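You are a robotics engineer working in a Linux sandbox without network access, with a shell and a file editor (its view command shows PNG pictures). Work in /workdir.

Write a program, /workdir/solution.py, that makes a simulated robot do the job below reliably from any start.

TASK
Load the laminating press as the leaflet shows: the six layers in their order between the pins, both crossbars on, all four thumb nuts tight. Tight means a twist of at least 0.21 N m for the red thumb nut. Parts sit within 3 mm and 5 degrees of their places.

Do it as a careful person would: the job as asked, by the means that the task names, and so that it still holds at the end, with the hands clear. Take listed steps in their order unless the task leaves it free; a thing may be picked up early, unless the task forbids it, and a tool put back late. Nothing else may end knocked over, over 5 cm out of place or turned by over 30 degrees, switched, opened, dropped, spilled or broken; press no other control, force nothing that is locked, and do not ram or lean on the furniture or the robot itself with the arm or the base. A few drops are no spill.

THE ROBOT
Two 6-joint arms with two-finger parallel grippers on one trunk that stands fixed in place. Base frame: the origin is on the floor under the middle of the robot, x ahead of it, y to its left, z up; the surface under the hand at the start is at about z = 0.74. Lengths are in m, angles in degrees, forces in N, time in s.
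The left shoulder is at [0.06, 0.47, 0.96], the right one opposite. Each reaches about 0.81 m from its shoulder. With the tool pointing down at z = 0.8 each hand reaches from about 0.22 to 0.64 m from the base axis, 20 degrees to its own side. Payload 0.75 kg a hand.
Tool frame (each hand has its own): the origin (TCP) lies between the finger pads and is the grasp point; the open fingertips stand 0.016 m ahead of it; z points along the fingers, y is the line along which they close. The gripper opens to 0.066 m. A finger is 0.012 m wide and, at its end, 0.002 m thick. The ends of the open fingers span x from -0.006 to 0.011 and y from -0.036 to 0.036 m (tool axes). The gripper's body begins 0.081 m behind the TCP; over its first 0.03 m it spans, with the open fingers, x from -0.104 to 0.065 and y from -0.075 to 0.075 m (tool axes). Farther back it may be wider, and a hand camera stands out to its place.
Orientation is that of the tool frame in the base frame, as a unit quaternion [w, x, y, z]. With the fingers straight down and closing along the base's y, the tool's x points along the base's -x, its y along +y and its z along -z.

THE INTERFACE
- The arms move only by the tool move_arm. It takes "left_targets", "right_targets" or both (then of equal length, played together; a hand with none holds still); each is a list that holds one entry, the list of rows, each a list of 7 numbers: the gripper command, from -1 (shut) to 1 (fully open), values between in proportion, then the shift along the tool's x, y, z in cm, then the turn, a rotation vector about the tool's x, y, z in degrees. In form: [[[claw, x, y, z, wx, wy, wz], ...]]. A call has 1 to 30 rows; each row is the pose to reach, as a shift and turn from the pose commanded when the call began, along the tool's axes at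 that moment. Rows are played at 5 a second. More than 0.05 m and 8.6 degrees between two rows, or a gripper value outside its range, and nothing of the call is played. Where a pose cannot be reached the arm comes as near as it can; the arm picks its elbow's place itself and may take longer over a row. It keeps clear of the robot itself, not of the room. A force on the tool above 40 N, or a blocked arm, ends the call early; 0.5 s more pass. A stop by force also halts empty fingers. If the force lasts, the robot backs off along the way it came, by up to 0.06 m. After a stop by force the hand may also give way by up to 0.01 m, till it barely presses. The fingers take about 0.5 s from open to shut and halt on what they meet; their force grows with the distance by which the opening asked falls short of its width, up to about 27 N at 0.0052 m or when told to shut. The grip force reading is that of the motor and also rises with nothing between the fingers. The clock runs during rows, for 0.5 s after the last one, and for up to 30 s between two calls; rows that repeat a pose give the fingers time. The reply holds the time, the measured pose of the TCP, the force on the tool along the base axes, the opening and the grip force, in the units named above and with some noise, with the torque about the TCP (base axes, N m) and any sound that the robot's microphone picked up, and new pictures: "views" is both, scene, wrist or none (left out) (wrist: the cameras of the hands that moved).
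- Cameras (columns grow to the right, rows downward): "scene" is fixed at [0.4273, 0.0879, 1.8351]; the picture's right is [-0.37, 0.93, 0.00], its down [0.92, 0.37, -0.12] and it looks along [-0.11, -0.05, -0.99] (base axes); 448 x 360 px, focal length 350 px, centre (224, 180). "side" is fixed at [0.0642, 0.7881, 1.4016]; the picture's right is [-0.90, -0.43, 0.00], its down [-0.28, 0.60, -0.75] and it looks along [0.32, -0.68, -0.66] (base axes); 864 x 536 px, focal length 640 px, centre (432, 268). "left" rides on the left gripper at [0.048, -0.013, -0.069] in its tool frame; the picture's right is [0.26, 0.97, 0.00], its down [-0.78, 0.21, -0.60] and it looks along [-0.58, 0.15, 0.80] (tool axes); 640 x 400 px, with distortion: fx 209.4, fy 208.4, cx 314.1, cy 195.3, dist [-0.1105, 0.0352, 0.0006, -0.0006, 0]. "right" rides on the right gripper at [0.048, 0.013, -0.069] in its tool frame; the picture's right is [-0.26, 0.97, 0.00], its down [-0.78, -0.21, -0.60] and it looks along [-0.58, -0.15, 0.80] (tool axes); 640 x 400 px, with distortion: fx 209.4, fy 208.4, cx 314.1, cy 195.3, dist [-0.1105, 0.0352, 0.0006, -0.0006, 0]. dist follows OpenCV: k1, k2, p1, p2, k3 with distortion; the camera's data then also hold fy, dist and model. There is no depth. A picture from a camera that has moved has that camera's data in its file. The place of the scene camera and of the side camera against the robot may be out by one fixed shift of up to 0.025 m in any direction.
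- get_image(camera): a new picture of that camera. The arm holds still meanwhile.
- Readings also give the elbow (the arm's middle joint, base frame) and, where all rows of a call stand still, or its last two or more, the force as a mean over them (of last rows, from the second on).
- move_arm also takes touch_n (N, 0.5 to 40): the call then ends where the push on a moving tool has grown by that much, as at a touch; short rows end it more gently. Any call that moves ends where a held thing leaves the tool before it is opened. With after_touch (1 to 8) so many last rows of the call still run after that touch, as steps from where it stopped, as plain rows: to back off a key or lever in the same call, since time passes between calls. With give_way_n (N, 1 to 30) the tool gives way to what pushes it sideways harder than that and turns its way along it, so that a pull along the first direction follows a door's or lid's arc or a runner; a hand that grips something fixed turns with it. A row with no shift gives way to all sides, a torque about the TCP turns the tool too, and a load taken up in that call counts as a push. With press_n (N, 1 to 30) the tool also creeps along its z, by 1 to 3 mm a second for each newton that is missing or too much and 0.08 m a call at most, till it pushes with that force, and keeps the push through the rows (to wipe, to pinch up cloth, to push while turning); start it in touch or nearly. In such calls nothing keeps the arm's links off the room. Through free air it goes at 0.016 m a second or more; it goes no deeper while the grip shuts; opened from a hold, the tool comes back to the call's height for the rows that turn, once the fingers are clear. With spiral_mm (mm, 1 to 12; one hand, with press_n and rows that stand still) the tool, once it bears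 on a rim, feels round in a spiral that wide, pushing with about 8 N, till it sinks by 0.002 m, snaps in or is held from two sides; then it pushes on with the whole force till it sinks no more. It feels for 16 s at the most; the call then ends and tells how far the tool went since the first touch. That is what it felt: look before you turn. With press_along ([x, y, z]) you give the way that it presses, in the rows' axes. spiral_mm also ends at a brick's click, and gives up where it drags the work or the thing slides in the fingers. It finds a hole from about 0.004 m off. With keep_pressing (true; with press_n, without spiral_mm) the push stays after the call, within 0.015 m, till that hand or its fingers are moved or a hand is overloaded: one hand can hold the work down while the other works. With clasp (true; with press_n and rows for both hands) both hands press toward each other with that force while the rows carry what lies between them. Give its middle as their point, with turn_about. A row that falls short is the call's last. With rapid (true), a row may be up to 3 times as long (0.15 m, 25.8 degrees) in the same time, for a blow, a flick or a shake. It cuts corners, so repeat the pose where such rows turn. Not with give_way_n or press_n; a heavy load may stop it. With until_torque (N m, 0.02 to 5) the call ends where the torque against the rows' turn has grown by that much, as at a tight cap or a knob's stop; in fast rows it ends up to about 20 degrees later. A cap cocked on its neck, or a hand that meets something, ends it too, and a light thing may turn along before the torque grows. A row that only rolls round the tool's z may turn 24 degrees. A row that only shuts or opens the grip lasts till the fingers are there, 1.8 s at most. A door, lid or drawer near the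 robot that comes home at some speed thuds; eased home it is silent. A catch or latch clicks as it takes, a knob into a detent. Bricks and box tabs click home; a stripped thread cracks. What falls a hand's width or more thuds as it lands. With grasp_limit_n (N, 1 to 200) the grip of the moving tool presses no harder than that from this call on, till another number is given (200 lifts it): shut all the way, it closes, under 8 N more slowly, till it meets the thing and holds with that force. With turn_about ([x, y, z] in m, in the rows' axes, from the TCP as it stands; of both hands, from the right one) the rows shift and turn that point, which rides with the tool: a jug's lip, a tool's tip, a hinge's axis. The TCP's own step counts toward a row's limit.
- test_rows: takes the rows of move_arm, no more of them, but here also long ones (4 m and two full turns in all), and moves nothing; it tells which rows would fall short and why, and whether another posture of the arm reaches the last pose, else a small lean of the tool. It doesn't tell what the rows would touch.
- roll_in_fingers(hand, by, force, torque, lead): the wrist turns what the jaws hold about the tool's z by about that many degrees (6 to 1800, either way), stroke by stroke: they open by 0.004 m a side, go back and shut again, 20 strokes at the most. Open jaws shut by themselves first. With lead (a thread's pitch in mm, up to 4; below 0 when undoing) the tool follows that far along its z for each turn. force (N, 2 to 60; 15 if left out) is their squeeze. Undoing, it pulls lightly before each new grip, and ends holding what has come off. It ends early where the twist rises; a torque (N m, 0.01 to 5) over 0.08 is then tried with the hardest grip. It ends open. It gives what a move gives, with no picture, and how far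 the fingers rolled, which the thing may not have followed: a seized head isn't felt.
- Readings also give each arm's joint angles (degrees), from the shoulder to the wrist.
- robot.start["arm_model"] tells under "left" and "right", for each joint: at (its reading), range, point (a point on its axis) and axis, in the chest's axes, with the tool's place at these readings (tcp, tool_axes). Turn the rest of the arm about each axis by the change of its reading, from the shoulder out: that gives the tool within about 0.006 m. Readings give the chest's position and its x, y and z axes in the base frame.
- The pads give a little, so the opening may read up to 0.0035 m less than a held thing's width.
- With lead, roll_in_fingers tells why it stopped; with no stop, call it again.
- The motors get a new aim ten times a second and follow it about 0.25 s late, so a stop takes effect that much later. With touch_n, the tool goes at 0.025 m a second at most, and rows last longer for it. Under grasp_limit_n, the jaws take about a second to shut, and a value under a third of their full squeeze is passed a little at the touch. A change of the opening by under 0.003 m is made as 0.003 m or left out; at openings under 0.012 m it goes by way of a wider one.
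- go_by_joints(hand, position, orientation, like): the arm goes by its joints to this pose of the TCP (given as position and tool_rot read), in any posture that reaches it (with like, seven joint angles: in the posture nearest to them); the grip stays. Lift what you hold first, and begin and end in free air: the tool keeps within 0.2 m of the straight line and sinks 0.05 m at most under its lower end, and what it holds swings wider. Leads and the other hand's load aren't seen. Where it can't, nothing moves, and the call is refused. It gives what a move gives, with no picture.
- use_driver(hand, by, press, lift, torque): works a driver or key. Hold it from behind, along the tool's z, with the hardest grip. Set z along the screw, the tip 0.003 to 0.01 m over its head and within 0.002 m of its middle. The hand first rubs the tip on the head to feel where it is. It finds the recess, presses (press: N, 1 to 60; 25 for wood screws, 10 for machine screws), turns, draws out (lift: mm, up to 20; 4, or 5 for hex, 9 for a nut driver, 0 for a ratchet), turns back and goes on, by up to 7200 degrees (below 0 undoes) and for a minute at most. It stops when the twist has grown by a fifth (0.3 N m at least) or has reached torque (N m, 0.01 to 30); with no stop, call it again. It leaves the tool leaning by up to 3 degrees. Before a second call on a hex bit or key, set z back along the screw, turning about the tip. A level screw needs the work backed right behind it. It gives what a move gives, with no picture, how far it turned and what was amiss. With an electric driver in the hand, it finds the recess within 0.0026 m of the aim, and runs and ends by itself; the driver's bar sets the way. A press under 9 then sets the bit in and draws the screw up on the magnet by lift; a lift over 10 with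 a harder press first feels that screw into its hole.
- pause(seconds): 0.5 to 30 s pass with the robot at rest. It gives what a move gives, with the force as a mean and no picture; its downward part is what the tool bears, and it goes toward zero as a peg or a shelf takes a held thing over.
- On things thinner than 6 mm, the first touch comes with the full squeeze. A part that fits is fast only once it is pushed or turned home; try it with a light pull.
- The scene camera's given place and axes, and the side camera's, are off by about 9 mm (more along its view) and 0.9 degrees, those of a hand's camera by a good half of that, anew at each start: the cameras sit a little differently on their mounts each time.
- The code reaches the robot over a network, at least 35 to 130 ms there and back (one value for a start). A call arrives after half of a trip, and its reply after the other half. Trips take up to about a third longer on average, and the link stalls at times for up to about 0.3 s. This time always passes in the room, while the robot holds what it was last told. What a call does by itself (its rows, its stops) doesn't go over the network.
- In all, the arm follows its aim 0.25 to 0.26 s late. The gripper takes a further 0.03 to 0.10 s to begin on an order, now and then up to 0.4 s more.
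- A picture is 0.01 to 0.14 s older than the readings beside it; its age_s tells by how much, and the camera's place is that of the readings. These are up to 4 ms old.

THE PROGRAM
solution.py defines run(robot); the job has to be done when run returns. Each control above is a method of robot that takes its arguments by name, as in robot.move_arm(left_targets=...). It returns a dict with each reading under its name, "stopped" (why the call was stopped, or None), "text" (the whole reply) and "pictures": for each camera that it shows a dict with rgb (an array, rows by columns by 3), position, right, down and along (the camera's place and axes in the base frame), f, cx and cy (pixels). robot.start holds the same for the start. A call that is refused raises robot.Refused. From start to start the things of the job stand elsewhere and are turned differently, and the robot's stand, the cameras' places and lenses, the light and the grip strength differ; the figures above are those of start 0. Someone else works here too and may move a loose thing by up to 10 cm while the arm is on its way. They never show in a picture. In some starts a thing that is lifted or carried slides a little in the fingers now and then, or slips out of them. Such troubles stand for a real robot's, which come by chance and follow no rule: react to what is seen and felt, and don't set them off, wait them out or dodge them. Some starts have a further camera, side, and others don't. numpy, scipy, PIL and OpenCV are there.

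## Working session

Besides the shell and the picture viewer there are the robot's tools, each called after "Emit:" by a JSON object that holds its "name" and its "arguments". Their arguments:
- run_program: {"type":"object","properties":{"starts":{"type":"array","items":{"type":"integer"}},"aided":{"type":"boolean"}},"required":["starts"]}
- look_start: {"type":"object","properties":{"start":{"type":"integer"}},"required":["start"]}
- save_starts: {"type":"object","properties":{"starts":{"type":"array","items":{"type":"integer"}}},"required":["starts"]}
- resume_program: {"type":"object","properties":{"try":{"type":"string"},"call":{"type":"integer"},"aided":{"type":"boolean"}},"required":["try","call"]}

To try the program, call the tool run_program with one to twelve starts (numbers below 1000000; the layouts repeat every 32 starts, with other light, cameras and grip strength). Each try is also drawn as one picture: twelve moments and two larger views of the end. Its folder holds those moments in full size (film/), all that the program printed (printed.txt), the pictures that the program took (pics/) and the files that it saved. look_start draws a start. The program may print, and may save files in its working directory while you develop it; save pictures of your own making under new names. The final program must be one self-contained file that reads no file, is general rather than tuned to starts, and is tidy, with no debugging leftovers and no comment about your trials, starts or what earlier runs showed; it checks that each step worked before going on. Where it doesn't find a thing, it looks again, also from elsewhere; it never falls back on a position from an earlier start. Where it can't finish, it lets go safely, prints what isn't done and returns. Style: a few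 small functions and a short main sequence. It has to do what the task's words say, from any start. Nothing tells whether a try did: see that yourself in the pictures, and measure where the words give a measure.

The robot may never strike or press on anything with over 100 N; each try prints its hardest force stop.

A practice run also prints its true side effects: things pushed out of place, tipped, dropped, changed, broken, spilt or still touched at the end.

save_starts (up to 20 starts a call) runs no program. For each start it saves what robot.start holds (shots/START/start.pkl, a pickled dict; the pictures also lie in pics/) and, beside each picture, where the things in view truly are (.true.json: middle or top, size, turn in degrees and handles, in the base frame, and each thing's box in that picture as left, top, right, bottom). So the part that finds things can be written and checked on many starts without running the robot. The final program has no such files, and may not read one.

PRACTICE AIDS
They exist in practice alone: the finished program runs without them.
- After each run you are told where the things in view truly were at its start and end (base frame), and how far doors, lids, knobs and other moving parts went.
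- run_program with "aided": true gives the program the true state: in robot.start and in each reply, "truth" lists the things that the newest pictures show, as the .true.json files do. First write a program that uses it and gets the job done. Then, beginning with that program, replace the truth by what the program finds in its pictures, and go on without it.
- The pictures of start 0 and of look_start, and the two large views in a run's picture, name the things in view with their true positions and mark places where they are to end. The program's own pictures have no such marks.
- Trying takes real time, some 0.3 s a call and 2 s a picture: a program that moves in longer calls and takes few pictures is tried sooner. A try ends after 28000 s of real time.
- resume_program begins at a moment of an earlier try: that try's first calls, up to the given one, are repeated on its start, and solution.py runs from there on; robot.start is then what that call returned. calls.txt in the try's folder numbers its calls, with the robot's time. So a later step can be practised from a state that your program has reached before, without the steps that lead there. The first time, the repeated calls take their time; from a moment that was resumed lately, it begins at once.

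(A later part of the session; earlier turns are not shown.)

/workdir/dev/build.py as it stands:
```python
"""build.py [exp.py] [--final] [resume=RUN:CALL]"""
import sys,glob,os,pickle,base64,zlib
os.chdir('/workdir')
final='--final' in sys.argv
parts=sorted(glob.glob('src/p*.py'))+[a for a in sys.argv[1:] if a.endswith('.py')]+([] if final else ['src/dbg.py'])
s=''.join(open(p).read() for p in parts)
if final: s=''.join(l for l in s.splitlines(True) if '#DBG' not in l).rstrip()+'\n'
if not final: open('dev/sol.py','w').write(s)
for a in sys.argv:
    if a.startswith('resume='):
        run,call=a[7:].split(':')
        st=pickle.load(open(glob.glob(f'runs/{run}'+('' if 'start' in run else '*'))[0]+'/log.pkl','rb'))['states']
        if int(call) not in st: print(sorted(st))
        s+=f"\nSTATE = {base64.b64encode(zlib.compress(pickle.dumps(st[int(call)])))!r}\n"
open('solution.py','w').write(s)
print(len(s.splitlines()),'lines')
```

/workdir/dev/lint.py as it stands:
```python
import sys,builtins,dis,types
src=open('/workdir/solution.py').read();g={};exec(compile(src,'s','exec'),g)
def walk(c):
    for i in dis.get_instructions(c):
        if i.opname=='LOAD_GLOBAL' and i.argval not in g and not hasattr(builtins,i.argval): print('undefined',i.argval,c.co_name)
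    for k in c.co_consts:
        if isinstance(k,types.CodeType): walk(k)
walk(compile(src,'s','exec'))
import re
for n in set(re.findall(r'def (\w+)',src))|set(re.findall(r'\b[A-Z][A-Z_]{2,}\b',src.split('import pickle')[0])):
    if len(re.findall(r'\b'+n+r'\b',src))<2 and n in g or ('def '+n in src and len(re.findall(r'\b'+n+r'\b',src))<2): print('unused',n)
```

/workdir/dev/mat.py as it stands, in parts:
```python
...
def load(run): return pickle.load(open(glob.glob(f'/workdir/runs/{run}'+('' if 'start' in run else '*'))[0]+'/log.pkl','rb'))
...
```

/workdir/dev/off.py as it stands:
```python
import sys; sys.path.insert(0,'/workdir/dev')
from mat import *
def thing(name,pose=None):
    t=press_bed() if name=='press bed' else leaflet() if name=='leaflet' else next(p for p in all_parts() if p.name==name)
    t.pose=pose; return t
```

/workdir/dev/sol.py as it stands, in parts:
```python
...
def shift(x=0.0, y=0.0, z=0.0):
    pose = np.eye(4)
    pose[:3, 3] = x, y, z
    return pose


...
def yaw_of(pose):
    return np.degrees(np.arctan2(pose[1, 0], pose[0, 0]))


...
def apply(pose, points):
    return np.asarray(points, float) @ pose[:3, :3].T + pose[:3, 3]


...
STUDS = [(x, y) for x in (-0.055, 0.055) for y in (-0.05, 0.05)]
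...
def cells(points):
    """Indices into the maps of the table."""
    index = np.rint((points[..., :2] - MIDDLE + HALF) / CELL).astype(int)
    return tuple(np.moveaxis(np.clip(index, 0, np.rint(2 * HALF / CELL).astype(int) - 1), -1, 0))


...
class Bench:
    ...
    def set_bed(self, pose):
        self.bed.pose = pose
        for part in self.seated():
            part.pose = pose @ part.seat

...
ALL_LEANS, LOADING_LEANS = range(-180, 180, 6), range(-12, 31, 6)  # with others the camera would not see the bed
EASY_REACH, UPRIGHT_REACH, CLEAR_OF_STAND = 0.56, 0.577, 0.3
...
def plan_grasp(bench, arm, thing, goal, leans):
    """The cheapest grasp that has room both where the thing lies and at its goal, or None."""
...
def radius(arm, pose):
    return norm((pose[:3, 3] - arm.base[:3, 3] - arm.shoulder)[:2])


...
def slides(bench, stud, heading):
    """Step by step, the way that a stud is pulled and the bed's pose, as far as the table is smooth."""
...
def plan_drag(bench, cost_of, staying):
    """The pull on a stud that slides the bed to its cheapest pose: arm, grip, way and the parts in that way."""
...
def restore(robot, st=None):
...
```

```bash
cd /workdir && cat src/p6_handling.py
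```

```text
# ---------------------------------------------------------------- finding loose parts

SIDE_VIEWS = (0, -0.07, -70), (-0.08, 0, 0), (0, 0.07, 70), (0.08, 0, 0), (0, 0, 0)  # the hand's offset and swivel


def look_down_on(bench, arm, pose, swivel=0):
    """Takes a picture from above, with the thing's length across it unless the hand is to swivel."""
    bench.make_way(arm)
    x, y = toward = (pose[:3, 3] - arm.base[:3, 3] - arm.shoulder)[:2]
    lean = np.degrees(np.arcsin(min(0.7, (norm(toward) - np.clip(norm(toward), 0.25, 0.52)) / 0.42))) / norm(toward)
    swing = np.degrees(np.arctan2(y, x))
    yaw = swing + wrap(yaw_of(pose) + 90 - swing, 180) + swivel
    arm.claw = 1.0
    arm.move(shift(*pose[:2, 3], TABLE + 0.02) @ turn(y * lean, -x * lean) @ turn(z=yaw) @ DOWN @ shift(z=-0.2))
    return arm.look()


def map_outskirts(bench, arm):
    """Looks at the table on the arm's own side, which the scene camera may not cover."""
    for y in (0.42, 0.52, 0.62):
        bench.outskirts = bench.outskirts | bare_table(look_down_on(bench, arm, shift(0.42, -arm.sign * y)))


def measure(view, part, others):
    """Finds a loose part near where it was seen last, level unless it is clearly not. Tells how well it fits."""
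    guess, score = view.search(part, part.pose[:2, 3], (0.025, 0.025), part.pose[2, 3], 0.002, part.covers)
    if score < 0.03:
        return 0.0
    toward_eye = (view.pose - guess)[:3, 3] / (view.pose - guess)[2, 3]
    guesses = [shift(*toward_eye * z) @ guess for z in (-0.014, -0.007, 0.007, 0.014)]
    pose, share = view.fit(part, guess, (0.01, 0.01, 0.008, 0.15, 1, 5), others, guesses, (5, 3, 2, 2))
    tilts = [each @ turn(x=roll) for each in (guess, guesses[0], guesses[-1]) for roll in (-14, 0, 14)]
    tilted = view.fit(part, guess, (0.01, 0.01, 0.008, 6, 6, 5), others, tilts)
    note('  measure', part.name, guess, score, pose, share, *tilted, truth(part.name, pose))  #DBG
    if tilted[1] > share + 0.15:
        pose, share = tilted
    if share > 0.5:
        part.pose = pose
    return share


class ColourSearch:
    """Seeks the poses at which a part covers most of its colour, and least of others, in several pictures."""
    CELL, SHAPE = 0.004, (110, 110, 40)

    def __init__(self, views, part, others):
        self.rng, self.corner = np.random.default_rng(0), np.r_[part.pose[:2, 3] - 0.22, TABLE - 0.01]
        space = self.corner + self.CELL * np.moveaxis(np.indices(self.SHAPE), 0, -1)
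        odds = np.stack([view.likeness(space, part, others) - 0.3 * view.sees(space) for view in views], -1)
        odds[[0, -1]] = odds[:, [0, -1]] = odds[:, :, [0, -1]] = -1
        self.odds, self.eyes = odds.reshape(-1, len(views)), np.array([view.pose[:3, 3] for view in views])
        self.places = space.reshape(-1, 3)[np.argsort(-self.odds.sum(1))[:300 if part.round else 6000]]
        self.skin, self.normals = part.solids[0].scatter(120, self.rng)

    def score(self, tries):
        """Each try is x, y, z, roll, pitch and yaw."""
        turns, places = Rotation.from_euler("xyz", tries[:, 3:], degrees=True).as_matrix(), tries[:, None, :3]
        index = np.rint((self.skin @ turns.transpose(0, 2, 1) + places - self.corner) / self.CELL).astype(int)
        odds = self.odds[np.ravel_multi_index(np.moveaxis(index, -1, 0), self.SHAPE, "clip")]
        sight = (self.eyes - places) @ turns
        return np.einsum("tpv,tvp->t", odds, abs(sight @ self.normals.T) / norm(sight, axis=2, keepdims=True) ** 3)

    def pose_near(self, roll):
        tries = np.c_[self.rng.choice(self.places, 5000), self.rng.uniform((roll, -30, 0), (roll, 30, 360), (5000, 3))]
        for spread in (2, 2, 2, 1, 1, 1, 0.5, 0):
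            best = tries[np.argsort(-self.score(tries))[:30]]
            tries = np.repeat(best, 20, 0) + self.rng.normal(size=(600, 6)) * np.repeat([0.003, 2], 3) * spread
        x, y, z, roll, pitch, yaw = tries[0]
        return shift(x, y, z) @ turn(z=yaw) @ turn(y=pitch) @ turn(x=roll)


def tumbled(part, pose, *angles):
    """The pose after a turn about the middle of the part's body."""
    middle = shift(*part.solids[0].corners.mean(0))
    return pose @ middle @ turn(*angles) @ inv(middle)


def laid_flat(part, pose):
    """The nearest pose at which one of the part's faces is level."""
    up = pose[2, :3]
    tip, _ = Rotation.align_vectors([up], [up * (abs(up) == abs(up).max())])
    return tumbled(part, pose, *tip.as_rotvec(degrees=True))


def fit_fallen(bench, views, part, guess, flat=False):
    """Fits a part's edges in several pictures at once. Gives the pose and its merit, a little more for a flat one."""
    bed, others = bench.bed, bench.in_sight_but(part)
    spread = np.r_[0.01, 0.01, 0.01, 0.05 + 10 * (abs(guess[2, :3]) if flat else np.ones(3))]
    reaches = (4, 3, 3, 2, 2) if flat or part.round else (10, 8, 6, 4, 3, 3)
    pose, _ = fit_outline(views, lambda view, at: view.outline(part, at, [bed]), guess, guess, spread, reaches)
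    points = apply(pose, part.surface)
    if min(bed.solids[0].distance(apply(inv(bed.pose), points)).min(), points[:, 2].min() - TABLE) < -0.008:
        return pose, 0.0
    edges = np.mean([view.fit(part, pose, np.repeat([0.001, 0.3], 3), [bed], (), (3, 2))[1] for view in views])
    colour = max(view.shows(part, pose, others) for view in views)
    note('    candidate', flat, pose, edges * colour ** 0.5, colour)  #DBG
    return pose, edges * colour ** 0.5 + 0.04 * flat


def find_fallen(bench, arm, part):
    """Finds a part that may lie anyhow, by looking from all sides. Tells how well it fits."""
    views = [look_down_on(bench, arm, level(part.pose, 0) @ shift(x, y), swivel) for x, y, swivel in SIDE_VIEWS]
    search = ColourSearch(views, part, bench.in_sight_but(part))
    guesses = [tumbled(part, pose, flip) for pose in map(search.pose_near, range(-75, 91, 15)) for flip in (0, 180)]
    fits = [fit_fallen(bench, views, part, guess) for guess in guesses if part.round or guess[2, 2] > -0.2]
    for roll in (-24, 24, -12, 12):
        fits.append(fit_fallen(bench, views, part, tumbled(part, best_of(fits)[0], roll)))
    fits.append(fit_fallen(bench, views, part, laid_flat(part, best_of(fits)[0]), flat=True))
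    pose, merit = best_of(fits)
    note('FALLEN', part.name, part.pose, merit, pose, pose[2, :3], truth(part.name, pose))  #DBG
    FALLEN.append(dict(view=len(VIEWS) - len(views), count=len(views), name=part.name, start=part.pose, index=bench.parts.index(part), call=len(LOG))); save(bench)  #DBG
    if merit > 0.4:
        part.pose = pose if part.round or pose[2, 2] > 0 else tumbled(part, pose, 180)
    return merit, views[-1]


def look_around(bench, part):
    """Searches the table with the hands' cameras for a part that the scene camera does not show."""
    others, part.lost = bench.in_sight_but(part), False
    for arm, (out, bearing) in itertools.product(bench.arms, ((0.33, 10), (0.33, 45), (0.5, 55), (0.5, 30), (0.5, 5))):
        spot = shift(*arm.shoulder) @ turn(z=arm.sign * bearing) @ shift(out) @ turn(z=90)
        view = look_down_on(bench, arm, spot)
        pose, score = view.search(part, spot[:2, 3], (0.2, 0.2), REST_TOP + part.size[2], 0.003, part.covers, others)
        note('  around', pose, score)  #DBG
        if score > 0.15:
            part.pose, part.fell = pose, True
            return
    raise Trouble(f"no {part.name} is in sight")


def covers(view, upper, lower):
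    """Whether one part lies on the other, by the colour where they cross."""
    points = apply(lower.pose, lower.face)
    crossing = points[beside(upper, points, -0.001)]
    if len(crossing) < 3:
        return False
    materials = view.materials(crossing)
    return materials[upper.colour].mean() > materials[lower.colour].mean()


def inspect(bench, arm, part):
    """Measures a part and its neighbours from above. Gives the neighbour that lies on it, if any."""
    share, view = find_fallen(bench, arm, part) if part.fell else (0, look_down_on(bench, arm, part.pose))
    near = [other for other in bench.loose() if other is not part and part.distance(other) < 0.04]
    for other in near:
        measure(view, other, [])
    if not part.fell:
        share = measure(view, part, [other for other in near if not other.thin])
    upper = next((other for other in near if covers(view, other, part)), None)
    if upper is None and share < 0.5:
        part.fell, part.lost = True, part.fell
        raise Trouble(f"the {part.name} is not where it was")
    part.home = part.pose
    points = floor_grid(part.pose[:2, 3], (0.12, 0.12), REST_TOP - 0.002, CELL)
    rails = view.sees(points - (0, 0, 0.012), [part, bench.bed, *near], 0.004) & view.sees(points, [part], 0.004)
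    bench.rails.surface = points[rails & (view.materials(points)["tan"] > 0.6)]
    return upper


def watch(arm):
    """Measures how the load sits in the fingers. Gives the picture."""
    part, view, expected = arm.load, arm.look(), arm.pose @ inv(arm.grasp)
    spread = (0.003, 0.001, 0.003, 2, 5, 0.01 if part.round else 1)
    part.pose, share = view.fit(part, expected, spread, reaches=(5, 3, 2, 2))
    if share < 0.75:
        pivot = arm.grasp @ shift(0.003, 0, FINGER_END)
        guesses = [expected @ pivot @ shift(x, 0, z) @ turn(y=pitch) @ inv(pivot)
                   for x, z, pitch in itertools.product((-0.005, 0.005), (-0.003, 0.003), (-20, -10, -4, 4, 10, 20))]
        part.pose, share = view.fit(part, expected, np.multiply(spread, 3), guesses=guesses)
    note('  watch', gap(expected, part.pose) * MM, share, arm.opening)  #DBG
    if share < 0.5 or not holds(arm, part.size[1]):
        raise Trouble(f"the {part.name} has slipped")
    if part.thin:  # it goes between the pins however it is rolled, so the hand need not make up for that
        _, y, z = part.pose[:3, :3].T @ arm.pose[:3, 1]
        part.pose = part.pose @ turn(x=np.degrees(np.arctan(z / y)))
    arm.grasp = inv(part.pose) @ arm.pose
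    return view


# ---------------------------------------------------------------- handling

TRIES = 8


def holds(arm, width):
    return arm.claw == -1 and -0.006 < arm.opening - width < 0.004


def raised(tool):
    return shift(z=max(0.0, CARRY_HEIGHT - tool[2, 3])) @ tool


def drawn_back(tool, distance):
    """The pose shifted upward along the faces of the fingers."""
    up = tool[2, :3] * (1, 0, 1)
    return tool @ shift(*up / norm(up) * distance)


def rise(arm):
    """Goes up, slowly at first."""
    clear = drawn_back(arm.pose, 0.02)
    arm.move(clear, 0.04)
    if clear[2, 3] < CARRY_HEIGHT - 0.005:
        arm.move(raised(clear), 0.1)


def pull_stud(arm, grip, way):
    arm.grip(0.046)
    arm.move(raised(grip))
    arm.move(grip, 0.05)
    arm.grip(0)
    goal = aim = shift(*way) @ grip
    for _ in range(3):
        arm.move(aim, 0.02)
        aim = shift(*np.clip((goal - arm.pose)[:2, 3], -0.008, 0.008)) @ aim
    arm.relax()
    arm.grip(0.046)
    rise(arm)


def drag_bed(bench, cost_of, staying=()):
    """Slides the bed by a stud so as to lower the cost of its pose, or clears the way for that. Tells if it could."""
    plan = plan_drag(bench, cost_of, staying)
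    if plan is None:
        return False
    arm, grip, way, parts = plan
    if parts:
        put_aside(bench, parts.pop(), staying)
        return True
    before = bench.bed.pose
    bench.track_bed(look_down_on(bench, arm, before))
    if norm((bench.bed.pose - before)[:2, 3]) < 0.008:
        pull_stud(arm, level(bench.bed.pose, 0) @ inv(level(before, 0)) @ grip, way)
        bench.survey()
        note('DRAGGED', arm.side, way, before, bench.bed.pose, cost_of(bench.bed.pose))  #DBG
    return True


def bring_within_reach(bench, arm, seat):
    """Slides the bed nearer if the seat is too far away, and so that both arms can still get at it."""
    def cost_of(pose):
        for_both = sum(max(EASY_REACH, radius(each, pose)) for each in bench.arms) / 2
        return max(EASY_REACH, radius(arm, pose @ seat)) + for_both

    for _ in range(12):
        if radius(arm, bench.bed.pose @ seat) < UPRIGHT_REACH or not drag_bed(bench, cost_of):
            return


def measure_closely(view, part):
    """The pose of a part that lies just before the fingers, with more freedom only where that fits clearly better."""
    spread = np.array([0.004, 0.004, 0.003, 1.5, 1.5, 0.01 if part.round else 2])
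    tilt = 0.03 if tilt_of(part.pose) < 2 else 1
    pose, share = view.fit(part, part.pose, spread * (1, 1, 1, tilt, tilt, 1))
    if share < 0.75:
        guesses = [shift(z=z) @ part.pose for z in (-0.006, 0.006, 0.012)]
        freer = view.fit(part, part.pose, 3 * spread, (), guesses, (12, 8, 5, 3, 2, 2))
        if freer[1] > share + 0.12:
            pose, share = freer
    note('  near', gap(part.pose, pose) * MM, share, truth(part.name, pose))  #DBG
    if share < 0.55:
        raise Trouble(f"the {part.name} is not where it was")
    return pose


def close_in(arm, part, grasp):
    """Brings the open fingers to just over the part and measures it again from there."""
    arm.move(raised(drawn_back(part.pose @ grasp.approach, 0.025)))
    for _ in range(3):
        expected = part.pose
        arm.move(drawn_back(expected @ grasp.approach, 0.025), 0.03 if part.fell else 0.08)
        part.pose = measure_closely(arm.look(), part)
        if norm(gap(expected, part.pose)[:3]) < 0.004:
            return


def pick_up(bench, arm, part, grasp):
    bench.make_way(arm)
    arm.grip(grasp.opening)
    close_in(arm, part, grasp)
    tool = part.pose @ grasp.approach
    arm.move(tool, 0.01)
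    if part.pose[2, 3] > TABLE + 0.008 and arm.pose[2, 3] < tool[2, 3] + 0.005:  # else a finger stands on something
        arm.settle(tool, 0.0015)
    note('  at', gap(part.pose @ grasp.approach, arm.pose) * MM)  #DBG
    arm.grip(0, 12 if part.thin else 200)
    part.handled = True
    if not holds(arm, span(part, grasp.held)):
        part.fell = True
        raise Trouble(f"the fingers missed the {part.name}")
    arm.load, arm.grasp = part, grasp.held @ shift(*gap(tool, arm.pose)[:3] * (1, 0, 1))
    rise(arm)


def release(arm):
    arm.grip(arm.opening + 0.009)
    arm.load = None
    rise(arm)


def set_down(bench, arm, place):
    """Puts the held part down at that place or, if the hand has no room there, back where it lay."""
    part = arm.load
    place = plan_goal(arm, part, arm.grasp, place, height_map(bench.all_but(part)) - 0.005)
    if place is None:
        place = part.home
    arm.move(raised(place @ arm.grasp))
    arm.move(shift(z=0.016) @ place @ arm.grasp, 0.1)
    arm.move(shift(z=0.002 if part.thin else -0.002) @ place @ arm.grasp, 0.01)
    part.pose, part.fell = place, tilt_of(place) > 10
    release(arm)


def enter_guides(bench, arm, seat):
    """Lines the held part up over its pins or studs and lowers it a little. Tells whether it went on."""
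    part, bed = arm.load, bench.bed

    def tool(height):
        return bed.pose @ shift(z=part.guides + height + part.size[2] - seat[2, 3]) @ seat @ arm.grasp

    for _ in range(3):
        aimed = tool(0.007)
        arm.move(aimed, 0.04)
        bench.track_bed(watch(arm), part)
        if norm(gap(aimed, tool(0.007)) * (1, 1, 1, 0.001, 0.001, 0.002)) < 0.003:
            break
    arm.settle(tool(0.004), 0.001)
    arm.move(tool(-0.008), 0.01)
    note('  entered', gap(tool(-0.008), arm.pose) * MM)  #DBG
    arm.wiggle()
    note('  wiggled', gap(tool(-0.008), arm.pose) * MM)  #DBG
    watch(arm)
    highest = apply(inv(bed.pose) @ part.pose, part.face * (1, 0, 1))[:, 2].max()
    note('  depth', 1000 * (part.guides + part.size[2] - highest))  #DBG
    return highest < part.guides + part.size[2] - 0.003


def carry_over(bench, arm, seat):
    """Brings the held part over its seat. Gives that one of the seat's like poses which suits the grip."""
    part, bed = arm.load, bench.bed
    watch(arm)
    for _ in range(4):
        goal = plan_goal(arm, part, arm.grasp, bed.pose @ seat, height_map(bench.all_but(part)) - 0.005, bed.pose)
        if goal is None:
            break
        seat, tool = inv(bed.pose) @ goal, goal @ arm.grasp
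        arm.move(raised(tool))
        bench.track_bed(watch(arm), part)
        if apart(tool, bed.pose @ seat @ arm.grasp) < 0.008:
            return seat
    raise Trouble(f"the {part.name} sits badly in the fingers")


def put_in(bench, arm, seat):
    """Carries the held part to its seat on the bed and lets it down there."""
    part, seat = arm.load, carry_over(bench, arm, seat)
    if not any(enter_guides(bench, arm, seat) for _ in range(6)):
        raise Trouble(f"the {part.name} does not go in")
    arm.move(bench.bed.pose @ shift(z=0.005 if part.thin else 0.003) @ seat @ arm.grasp, 0.02)
    note('  low', gap(bench.bed.pose @ seat @ arm.grasp, arm.pose) * MM)  #DBG
    release(arm)
    if not is_seated(bench, arm, part, seat):
        part.fell = True
        raise Trouble(f"the {part.name} does not lie in its place")


def is_seated(bench, arm, part, seat):
    """Looks whether the part lies in that seat, and if so keeps that in mind."""
    view = look_down_on(bench, arm, bench.bed.pose)
    bench.track_bed(view, part)
    expected = bench.bed.pose @ seat
    pose, share = view.fit(part, expected, (0.001, 0.001, 0.001, 0.3, 0.3, 0.5), reaches=(3, 2, 2))
    note('SEATED', part.name, gap(expected, pose) * MM, share, view.shows(part, pose), truth(part.name, pose))  #DBG
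    if share > 0.5 and view.shows(part, pose) > 0.3:
        part.seat, part.pose = seat, expected
    return part.seat is not None


def put_aside(bench, part, chain=()):
    """Moves a part to bare table, or else what lies on it or crowds it."""
    upper = inspect(bench, nearest_arm(bench, part.pose), part)
    if upper is not None and upper not in chain:
        return put_aside(bench, upper, (*chain, part))
    for arm in sorted(bench.arms, key=lambda arm: radius(arm, part.pose)):
        place = parking_place(bench, arm, part)
        grasp = plan_grasp(bench, arm, part, place, ALL_LEANS) if radius(arm, part.pose) < 0.8 else None
        note('ASIDE', part.name, arm.side, place, *(grasp or ())[:2]); save(bench)  #DBG
        if grasp is not None:
            pick_up(bench, arm, part, grasp)
            return set_down(bench, arm, place)
    make_room(bench, part, (*chain, part))


def make_room(bench, part, staying):
    """Moves away what leaves the fingers no room beside a part, or else slides the part."""
    def closeness(bed_pose):
        return -min(0.045, bench.bed.distance(part, bed_pose))

    near = [other for other in bench.all_but(*staying) if part.distance(other) < 0.04]
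    nearest = min(near, key=part.distance, default=None)
    if nearest in bench.loose():
        put_aside(bench, nearest, staying)
    elif nearest is not bench.bed or not drag_bed(bench, closeness, staying):
        slide_clear(bench, nearest_arm(bench, part.pose), part)


def slide_clear(bench, arm, part):
    tool, way = plan_slide(bench, arm, part)
    note('SLIDE', part.name, tool, way)  #DBG
    bench.make_way(arm)
    arm.grip(0)
    arm.move(raised(tool))
    arm.move(shift(z=0.016) @ tool, 0.08)
    arm.move(shift(z=-0.006) @ tool, 0.01)
    note('  pressed', gap(tool, arm.pose) * MM, arm.reply[arm.side + '_wrist_force'])  #DBG
    arm.move(shift(*way[:2], -0.006) @ tool, 0.02)
    note('  drawn', gap(shift(*way) @ tool, arm.pose) * MM, arm.reply[arm.side + '_wrist_force'])  #DBG
    rise(arm)
    part.pose, part.fell = shift(*way / 2) @ part.pose, True


def next_part(bench, name):
    """Of the loose parts of that name the one that has been begun with, else the one in easiest reach."""
    def rank(part):
        reach = np.inf if part.pose is None else radius(nearest_arm(bench, part.pose), part.pose)
        return reach - part.handled - part.fell

    part = min((part for part in bench.parts if part.name == name and part.seat is None), key=rank)
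    if part.pose is None or part.lost:
        look_around(bench, part)
    return part


def load_part(bench, name, seats):
    """Puts a loose part of that name on the nearest of the seats that are still open."""
    part = next_part(bench, name)
    taken = [other.seat for other in bench.seated() if other.name == name]
    seats = [seat for seat in seats if all(norm(gap(seat, other)[:3]) > 0.02 for other in taken)]
    for _ in range(5):
        arm = nearest_arm(bench, part.pose)
        seat = min(seats, key=lambda seat: radius(arm, bench.bed.pose @ seat))
        if not part.fell:
            bring_within_reach(bench, arm, seat)
        upper = inspect(bench, arm, part)
        for each in seats:
            if norm(gap(bench.bed.pose @ each, part.pose)[:3]) < 0.004 and is_seated(bench, arm, part, each):
                return
        grasp = None if upper else plan_grasp(bench, arm, part, bench.bed.pose @ seat, LOADING_LEANS)
        note('PLAN', part.name, arm.side, radius(arm, part.pose), radius(arm, bench.bed.pose @ seat), *(grasp or ())[:2], upper and upper.name); save(bench)  #DBG
        if grasp is not None and span(part, grasp.held) == part.size[1]:
            pick_up(bench, arm, part, grasp)
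            return put_in(bench, arm, seat)
        put_aside(bench, upper or part)
    raise Trouble(f"the {name} cannot be brought to the press")


def let_go(bench):
    """Puts down what a hand still holds and takes both hands clear."""
    for arm in bench.arms:
        part = arm.load
        if part is not None:
            part.pose, part.fell = level(arm.pose @ inv(arm.grasp), REST_TOP), True
        if part is not None and holds(arm, span(part, arm.grasp)):
            rise(arm)
            set_down(bench, arm, parking_place(bench, arm, part))
        elif arm.pose[2, 3] < CARRY_HEIGHT - 0.01:
            release(arm)
        arm.load = None


def attempt(bench, step, *arguments):
    """Runs a step. When it fails, everything is looked for anew and the step is tried again."""
    for tried in range(TRIES):
        try:
            if tried:
                let_go(bench)
                bench.survey()
            return step(bench, *arguments)
        except (Trouble, bench.robot.Refused) as trouble:
            note('TROUBLE', trouble)  #DBG
            if tried == TRIES - 1:
                raise
```

```bash
cd /workdir && python3 dev/build.py >/dev/null; cat > dev/t.py <<'E'
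import sys; sys.path.insert(0,'/workdir/dev')
from off import *
import sol
L=load('040_start1')
print(sorted(L['states']))
for st in (210,250):
    b=restore(None,L['states'][st]);arm=b.arms[1];seat=shift(z=.007)
    b.smooth=cv2.morphologyEx(np.uint8(b.smooth), cv2.MORPH_CLOSE, np.ones((3, 3))) > 0
    img=np.dstack([b.smooth*120]*3).astype(np.uint8); img[b.bare]=(200,200,200)
    def draw(col):
        c=cells(apply(b.bed.pose,b.bed.solids[0].edges[0])); img[c]=col
    draw((0,0,255))
    def cost_of(pose):
        for_both = sum(max(EASY_REACH, radius(each, pose)) for each in b.arms) / 2
        return max(EASY_REACH, radius(arm, pose @ seat)) + for_both
    print(st,b.bed.pose[:2,3].round(3),round(yaw_of(b.bed.pose),1),round(radius(arm,b.bed.pose),3),round(radius(b.arms[0],b.bed.pose),3))
    for k in range(12):
        if radius(arm,b.bed.pose)<UPRIGHT_REACH: break
        plan=plan_drag(b,cost_of,())
        if plan is None: print('none');break
        a,tool,way,parts=plan
        if parts:
            p=parts.pop();print('aside',p.name);p.pose=shift(.5,-.6,.75);continue
        stud=min(STUDS,key=lambda s:norm((apply(b.bed.pose,(*s,0))-tool[:3,3])[:2]))
        b.set_bed([p for w,p in slides(b,stud,np.degrees(np.arctan2(way[1],way[0]))) if norm(w)<norm(way)+1e-4][-1])
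        print(st,a.side,way.round(3),b.bed.pose[:2,3].round(3),round(yaw_of(b.bed.pose),1),round(radius(arm,b.bed.pose),3))
    draw((0,255,0))
    g=[p for p in b.parts if p.name.startswith('green')][0]
    print(g.pose[:3,3].round(3), plan_grasp(b,arm,g,b.bed.pose@seat,LOADING_LEANS) is not None)
    cv2.imwrite('pics/a.png',cv2.resize(img,None,fx=4,fy=4,interpolation=cv2.INTER_NEAREST))
E
time python3 dev/t.py
```

```text
[56, 58, 74, 101, 111, 139, 149, 166, 190, 210, 212, 214, 232, 234, 250, 252, 268, 270, 286, 288, 312, 322, 339, 341, 357, 359, 375, 377, 393, 395, 419, 431, 448, 450, 466, 468, 484, 486, 502, 504, 523, 525, 541, 543, 559, 561, 577, 579, 595, 597, 616, 618, 634, 636, 651, 653, 669, 671, 687, 689, 715, 725, 742, 744, 770, 782]
210 [0.411 0.045] 0.2 0.622 0.571
210 right [-0.008 -0.008  0.   ] [0.402 0.037] 0.4 0.611
none
[ 0.342 -0.156  0.754] False
250 [0.411 0.045] 0.2 0.622 0.571
250 right [-0.008 -0.008  0.   ] [0.402 0.037] 0.4 0.611
none
[ 0.58  -0.332  0.742] True
real	0m3.446s
user	0m3.450s
sys	0m0.094s
```

View /workdir/pics/a.png

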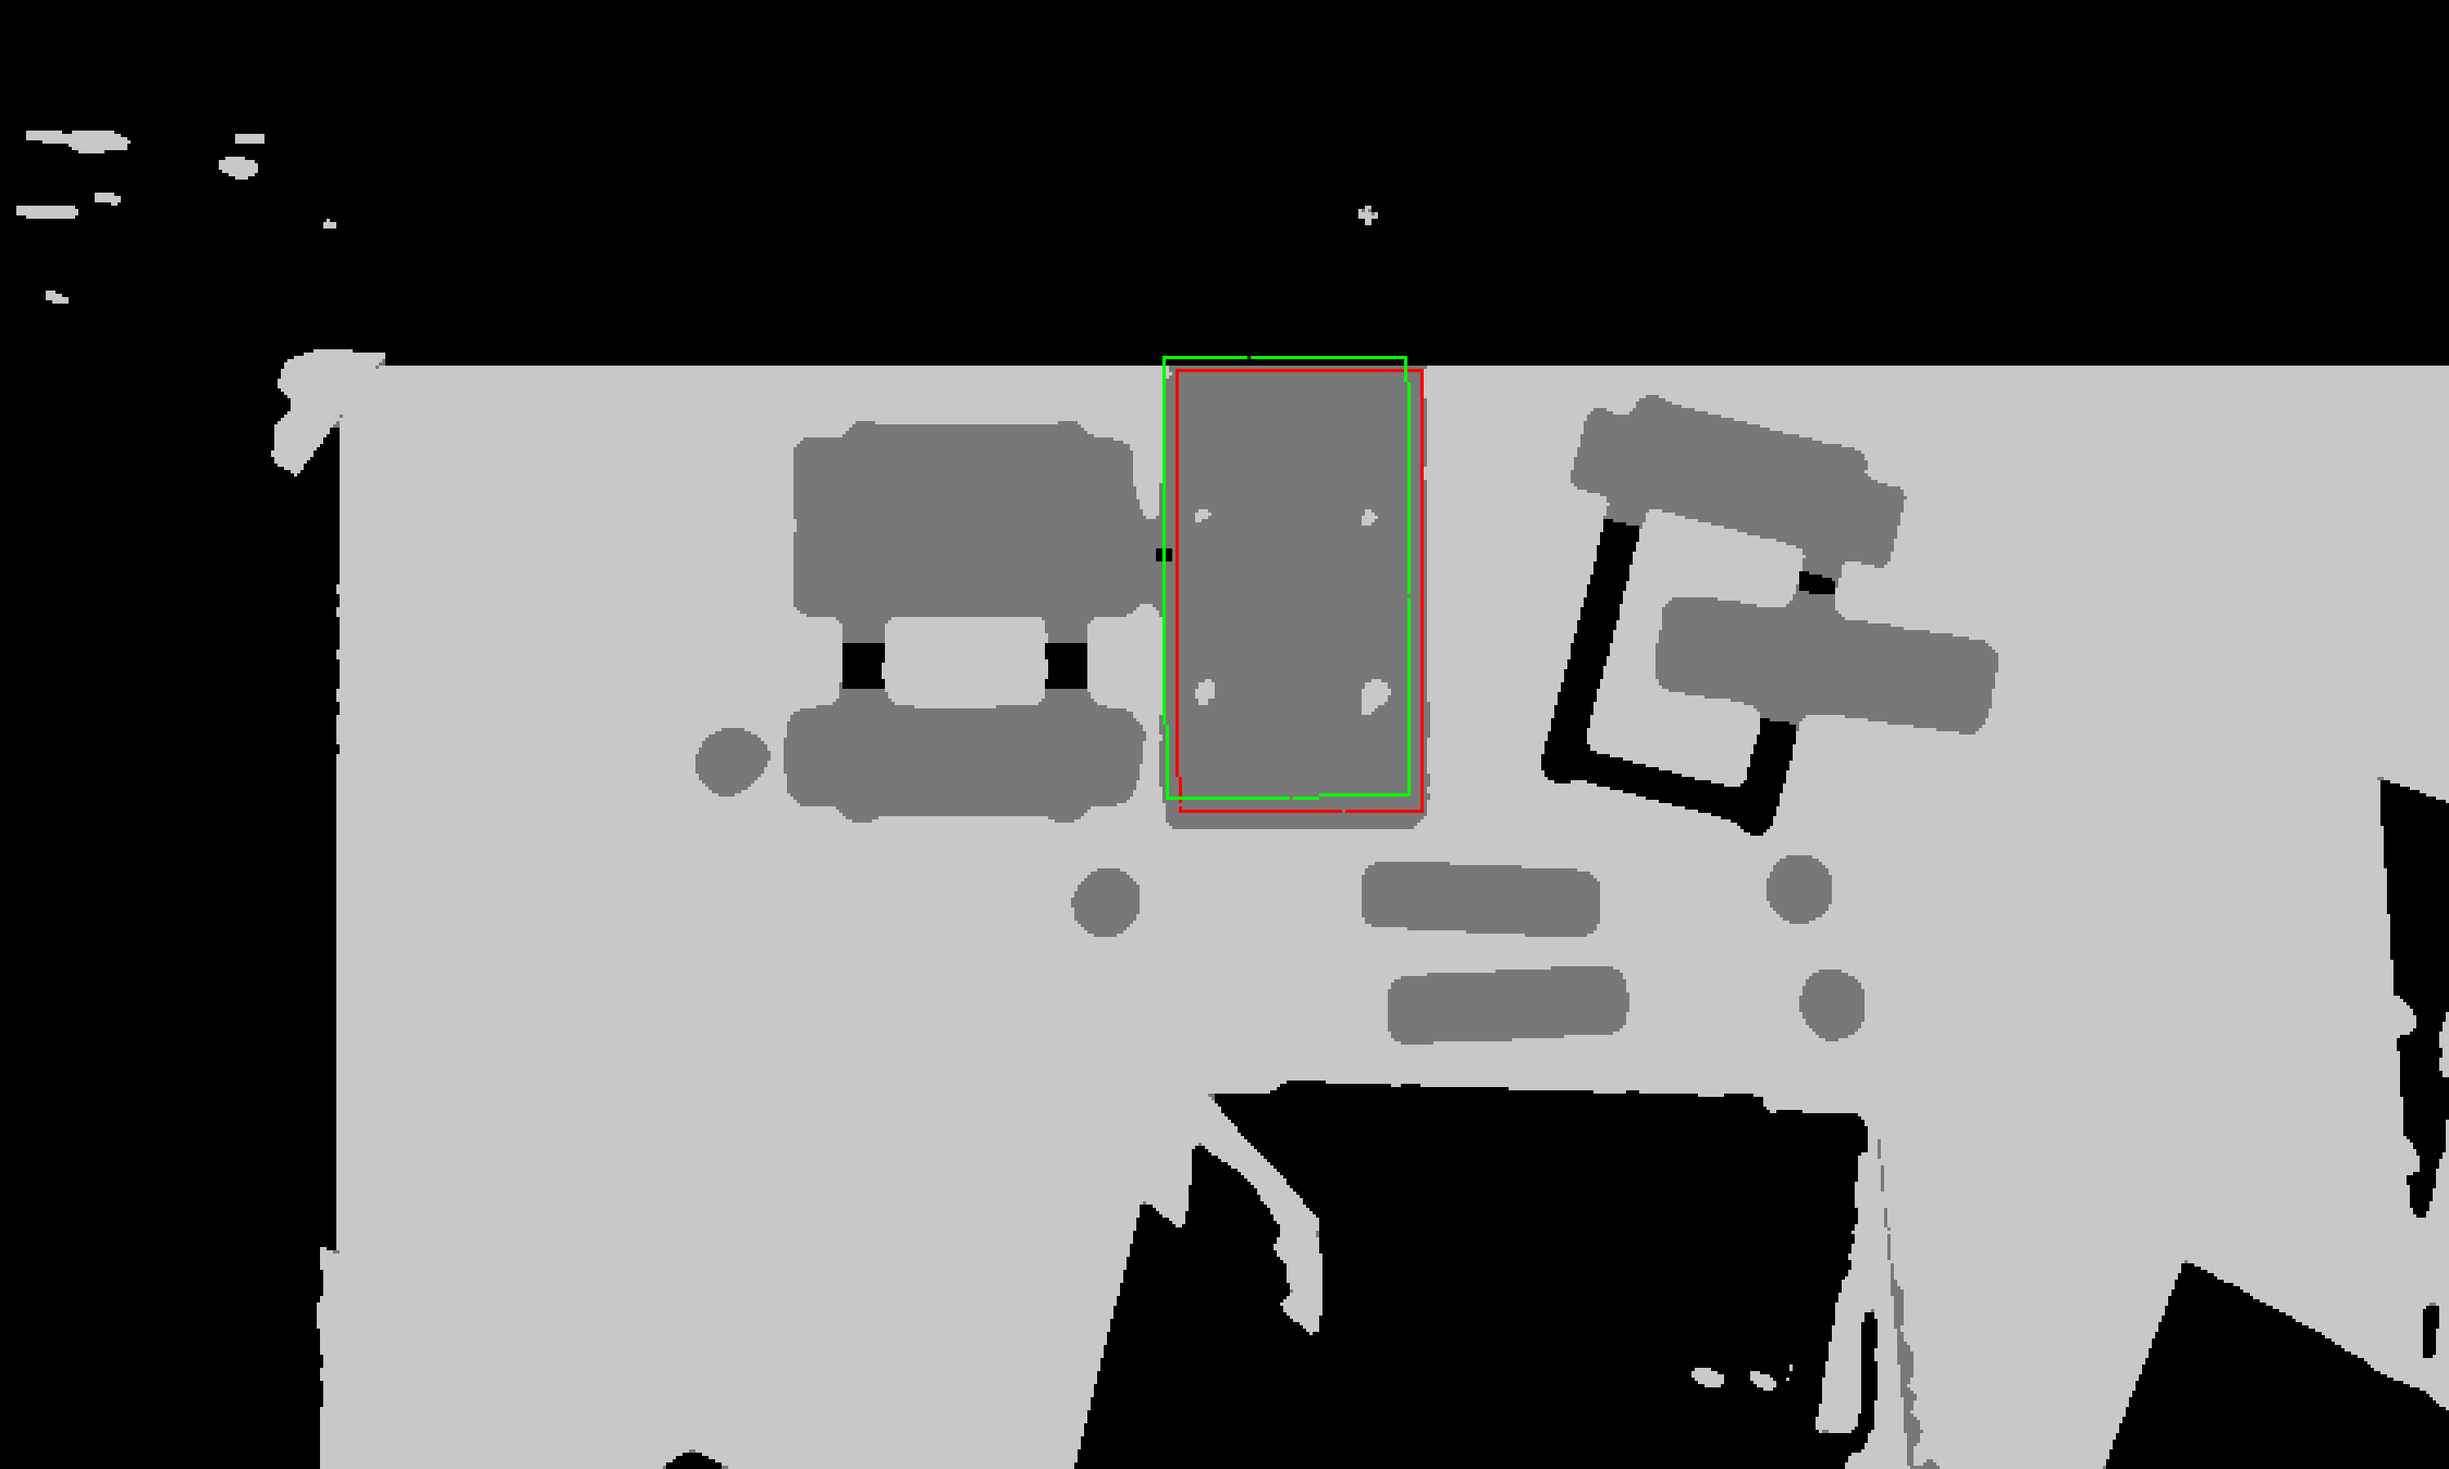

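```bash
cd /workdir && python3 dev/build.py && python3 dev/lint.py && grep -c "drop" solution.py; rm -rf dev/src_041; cp -r src dev/src_041; df -h /workdir | tail -1; du -sh runs
```

```text
1737 lines
undefined STATE restore
unused restore
unused __getattr__
0
/dev/vda        252G  7.0G   75G   9% /
4.8G	runs
```

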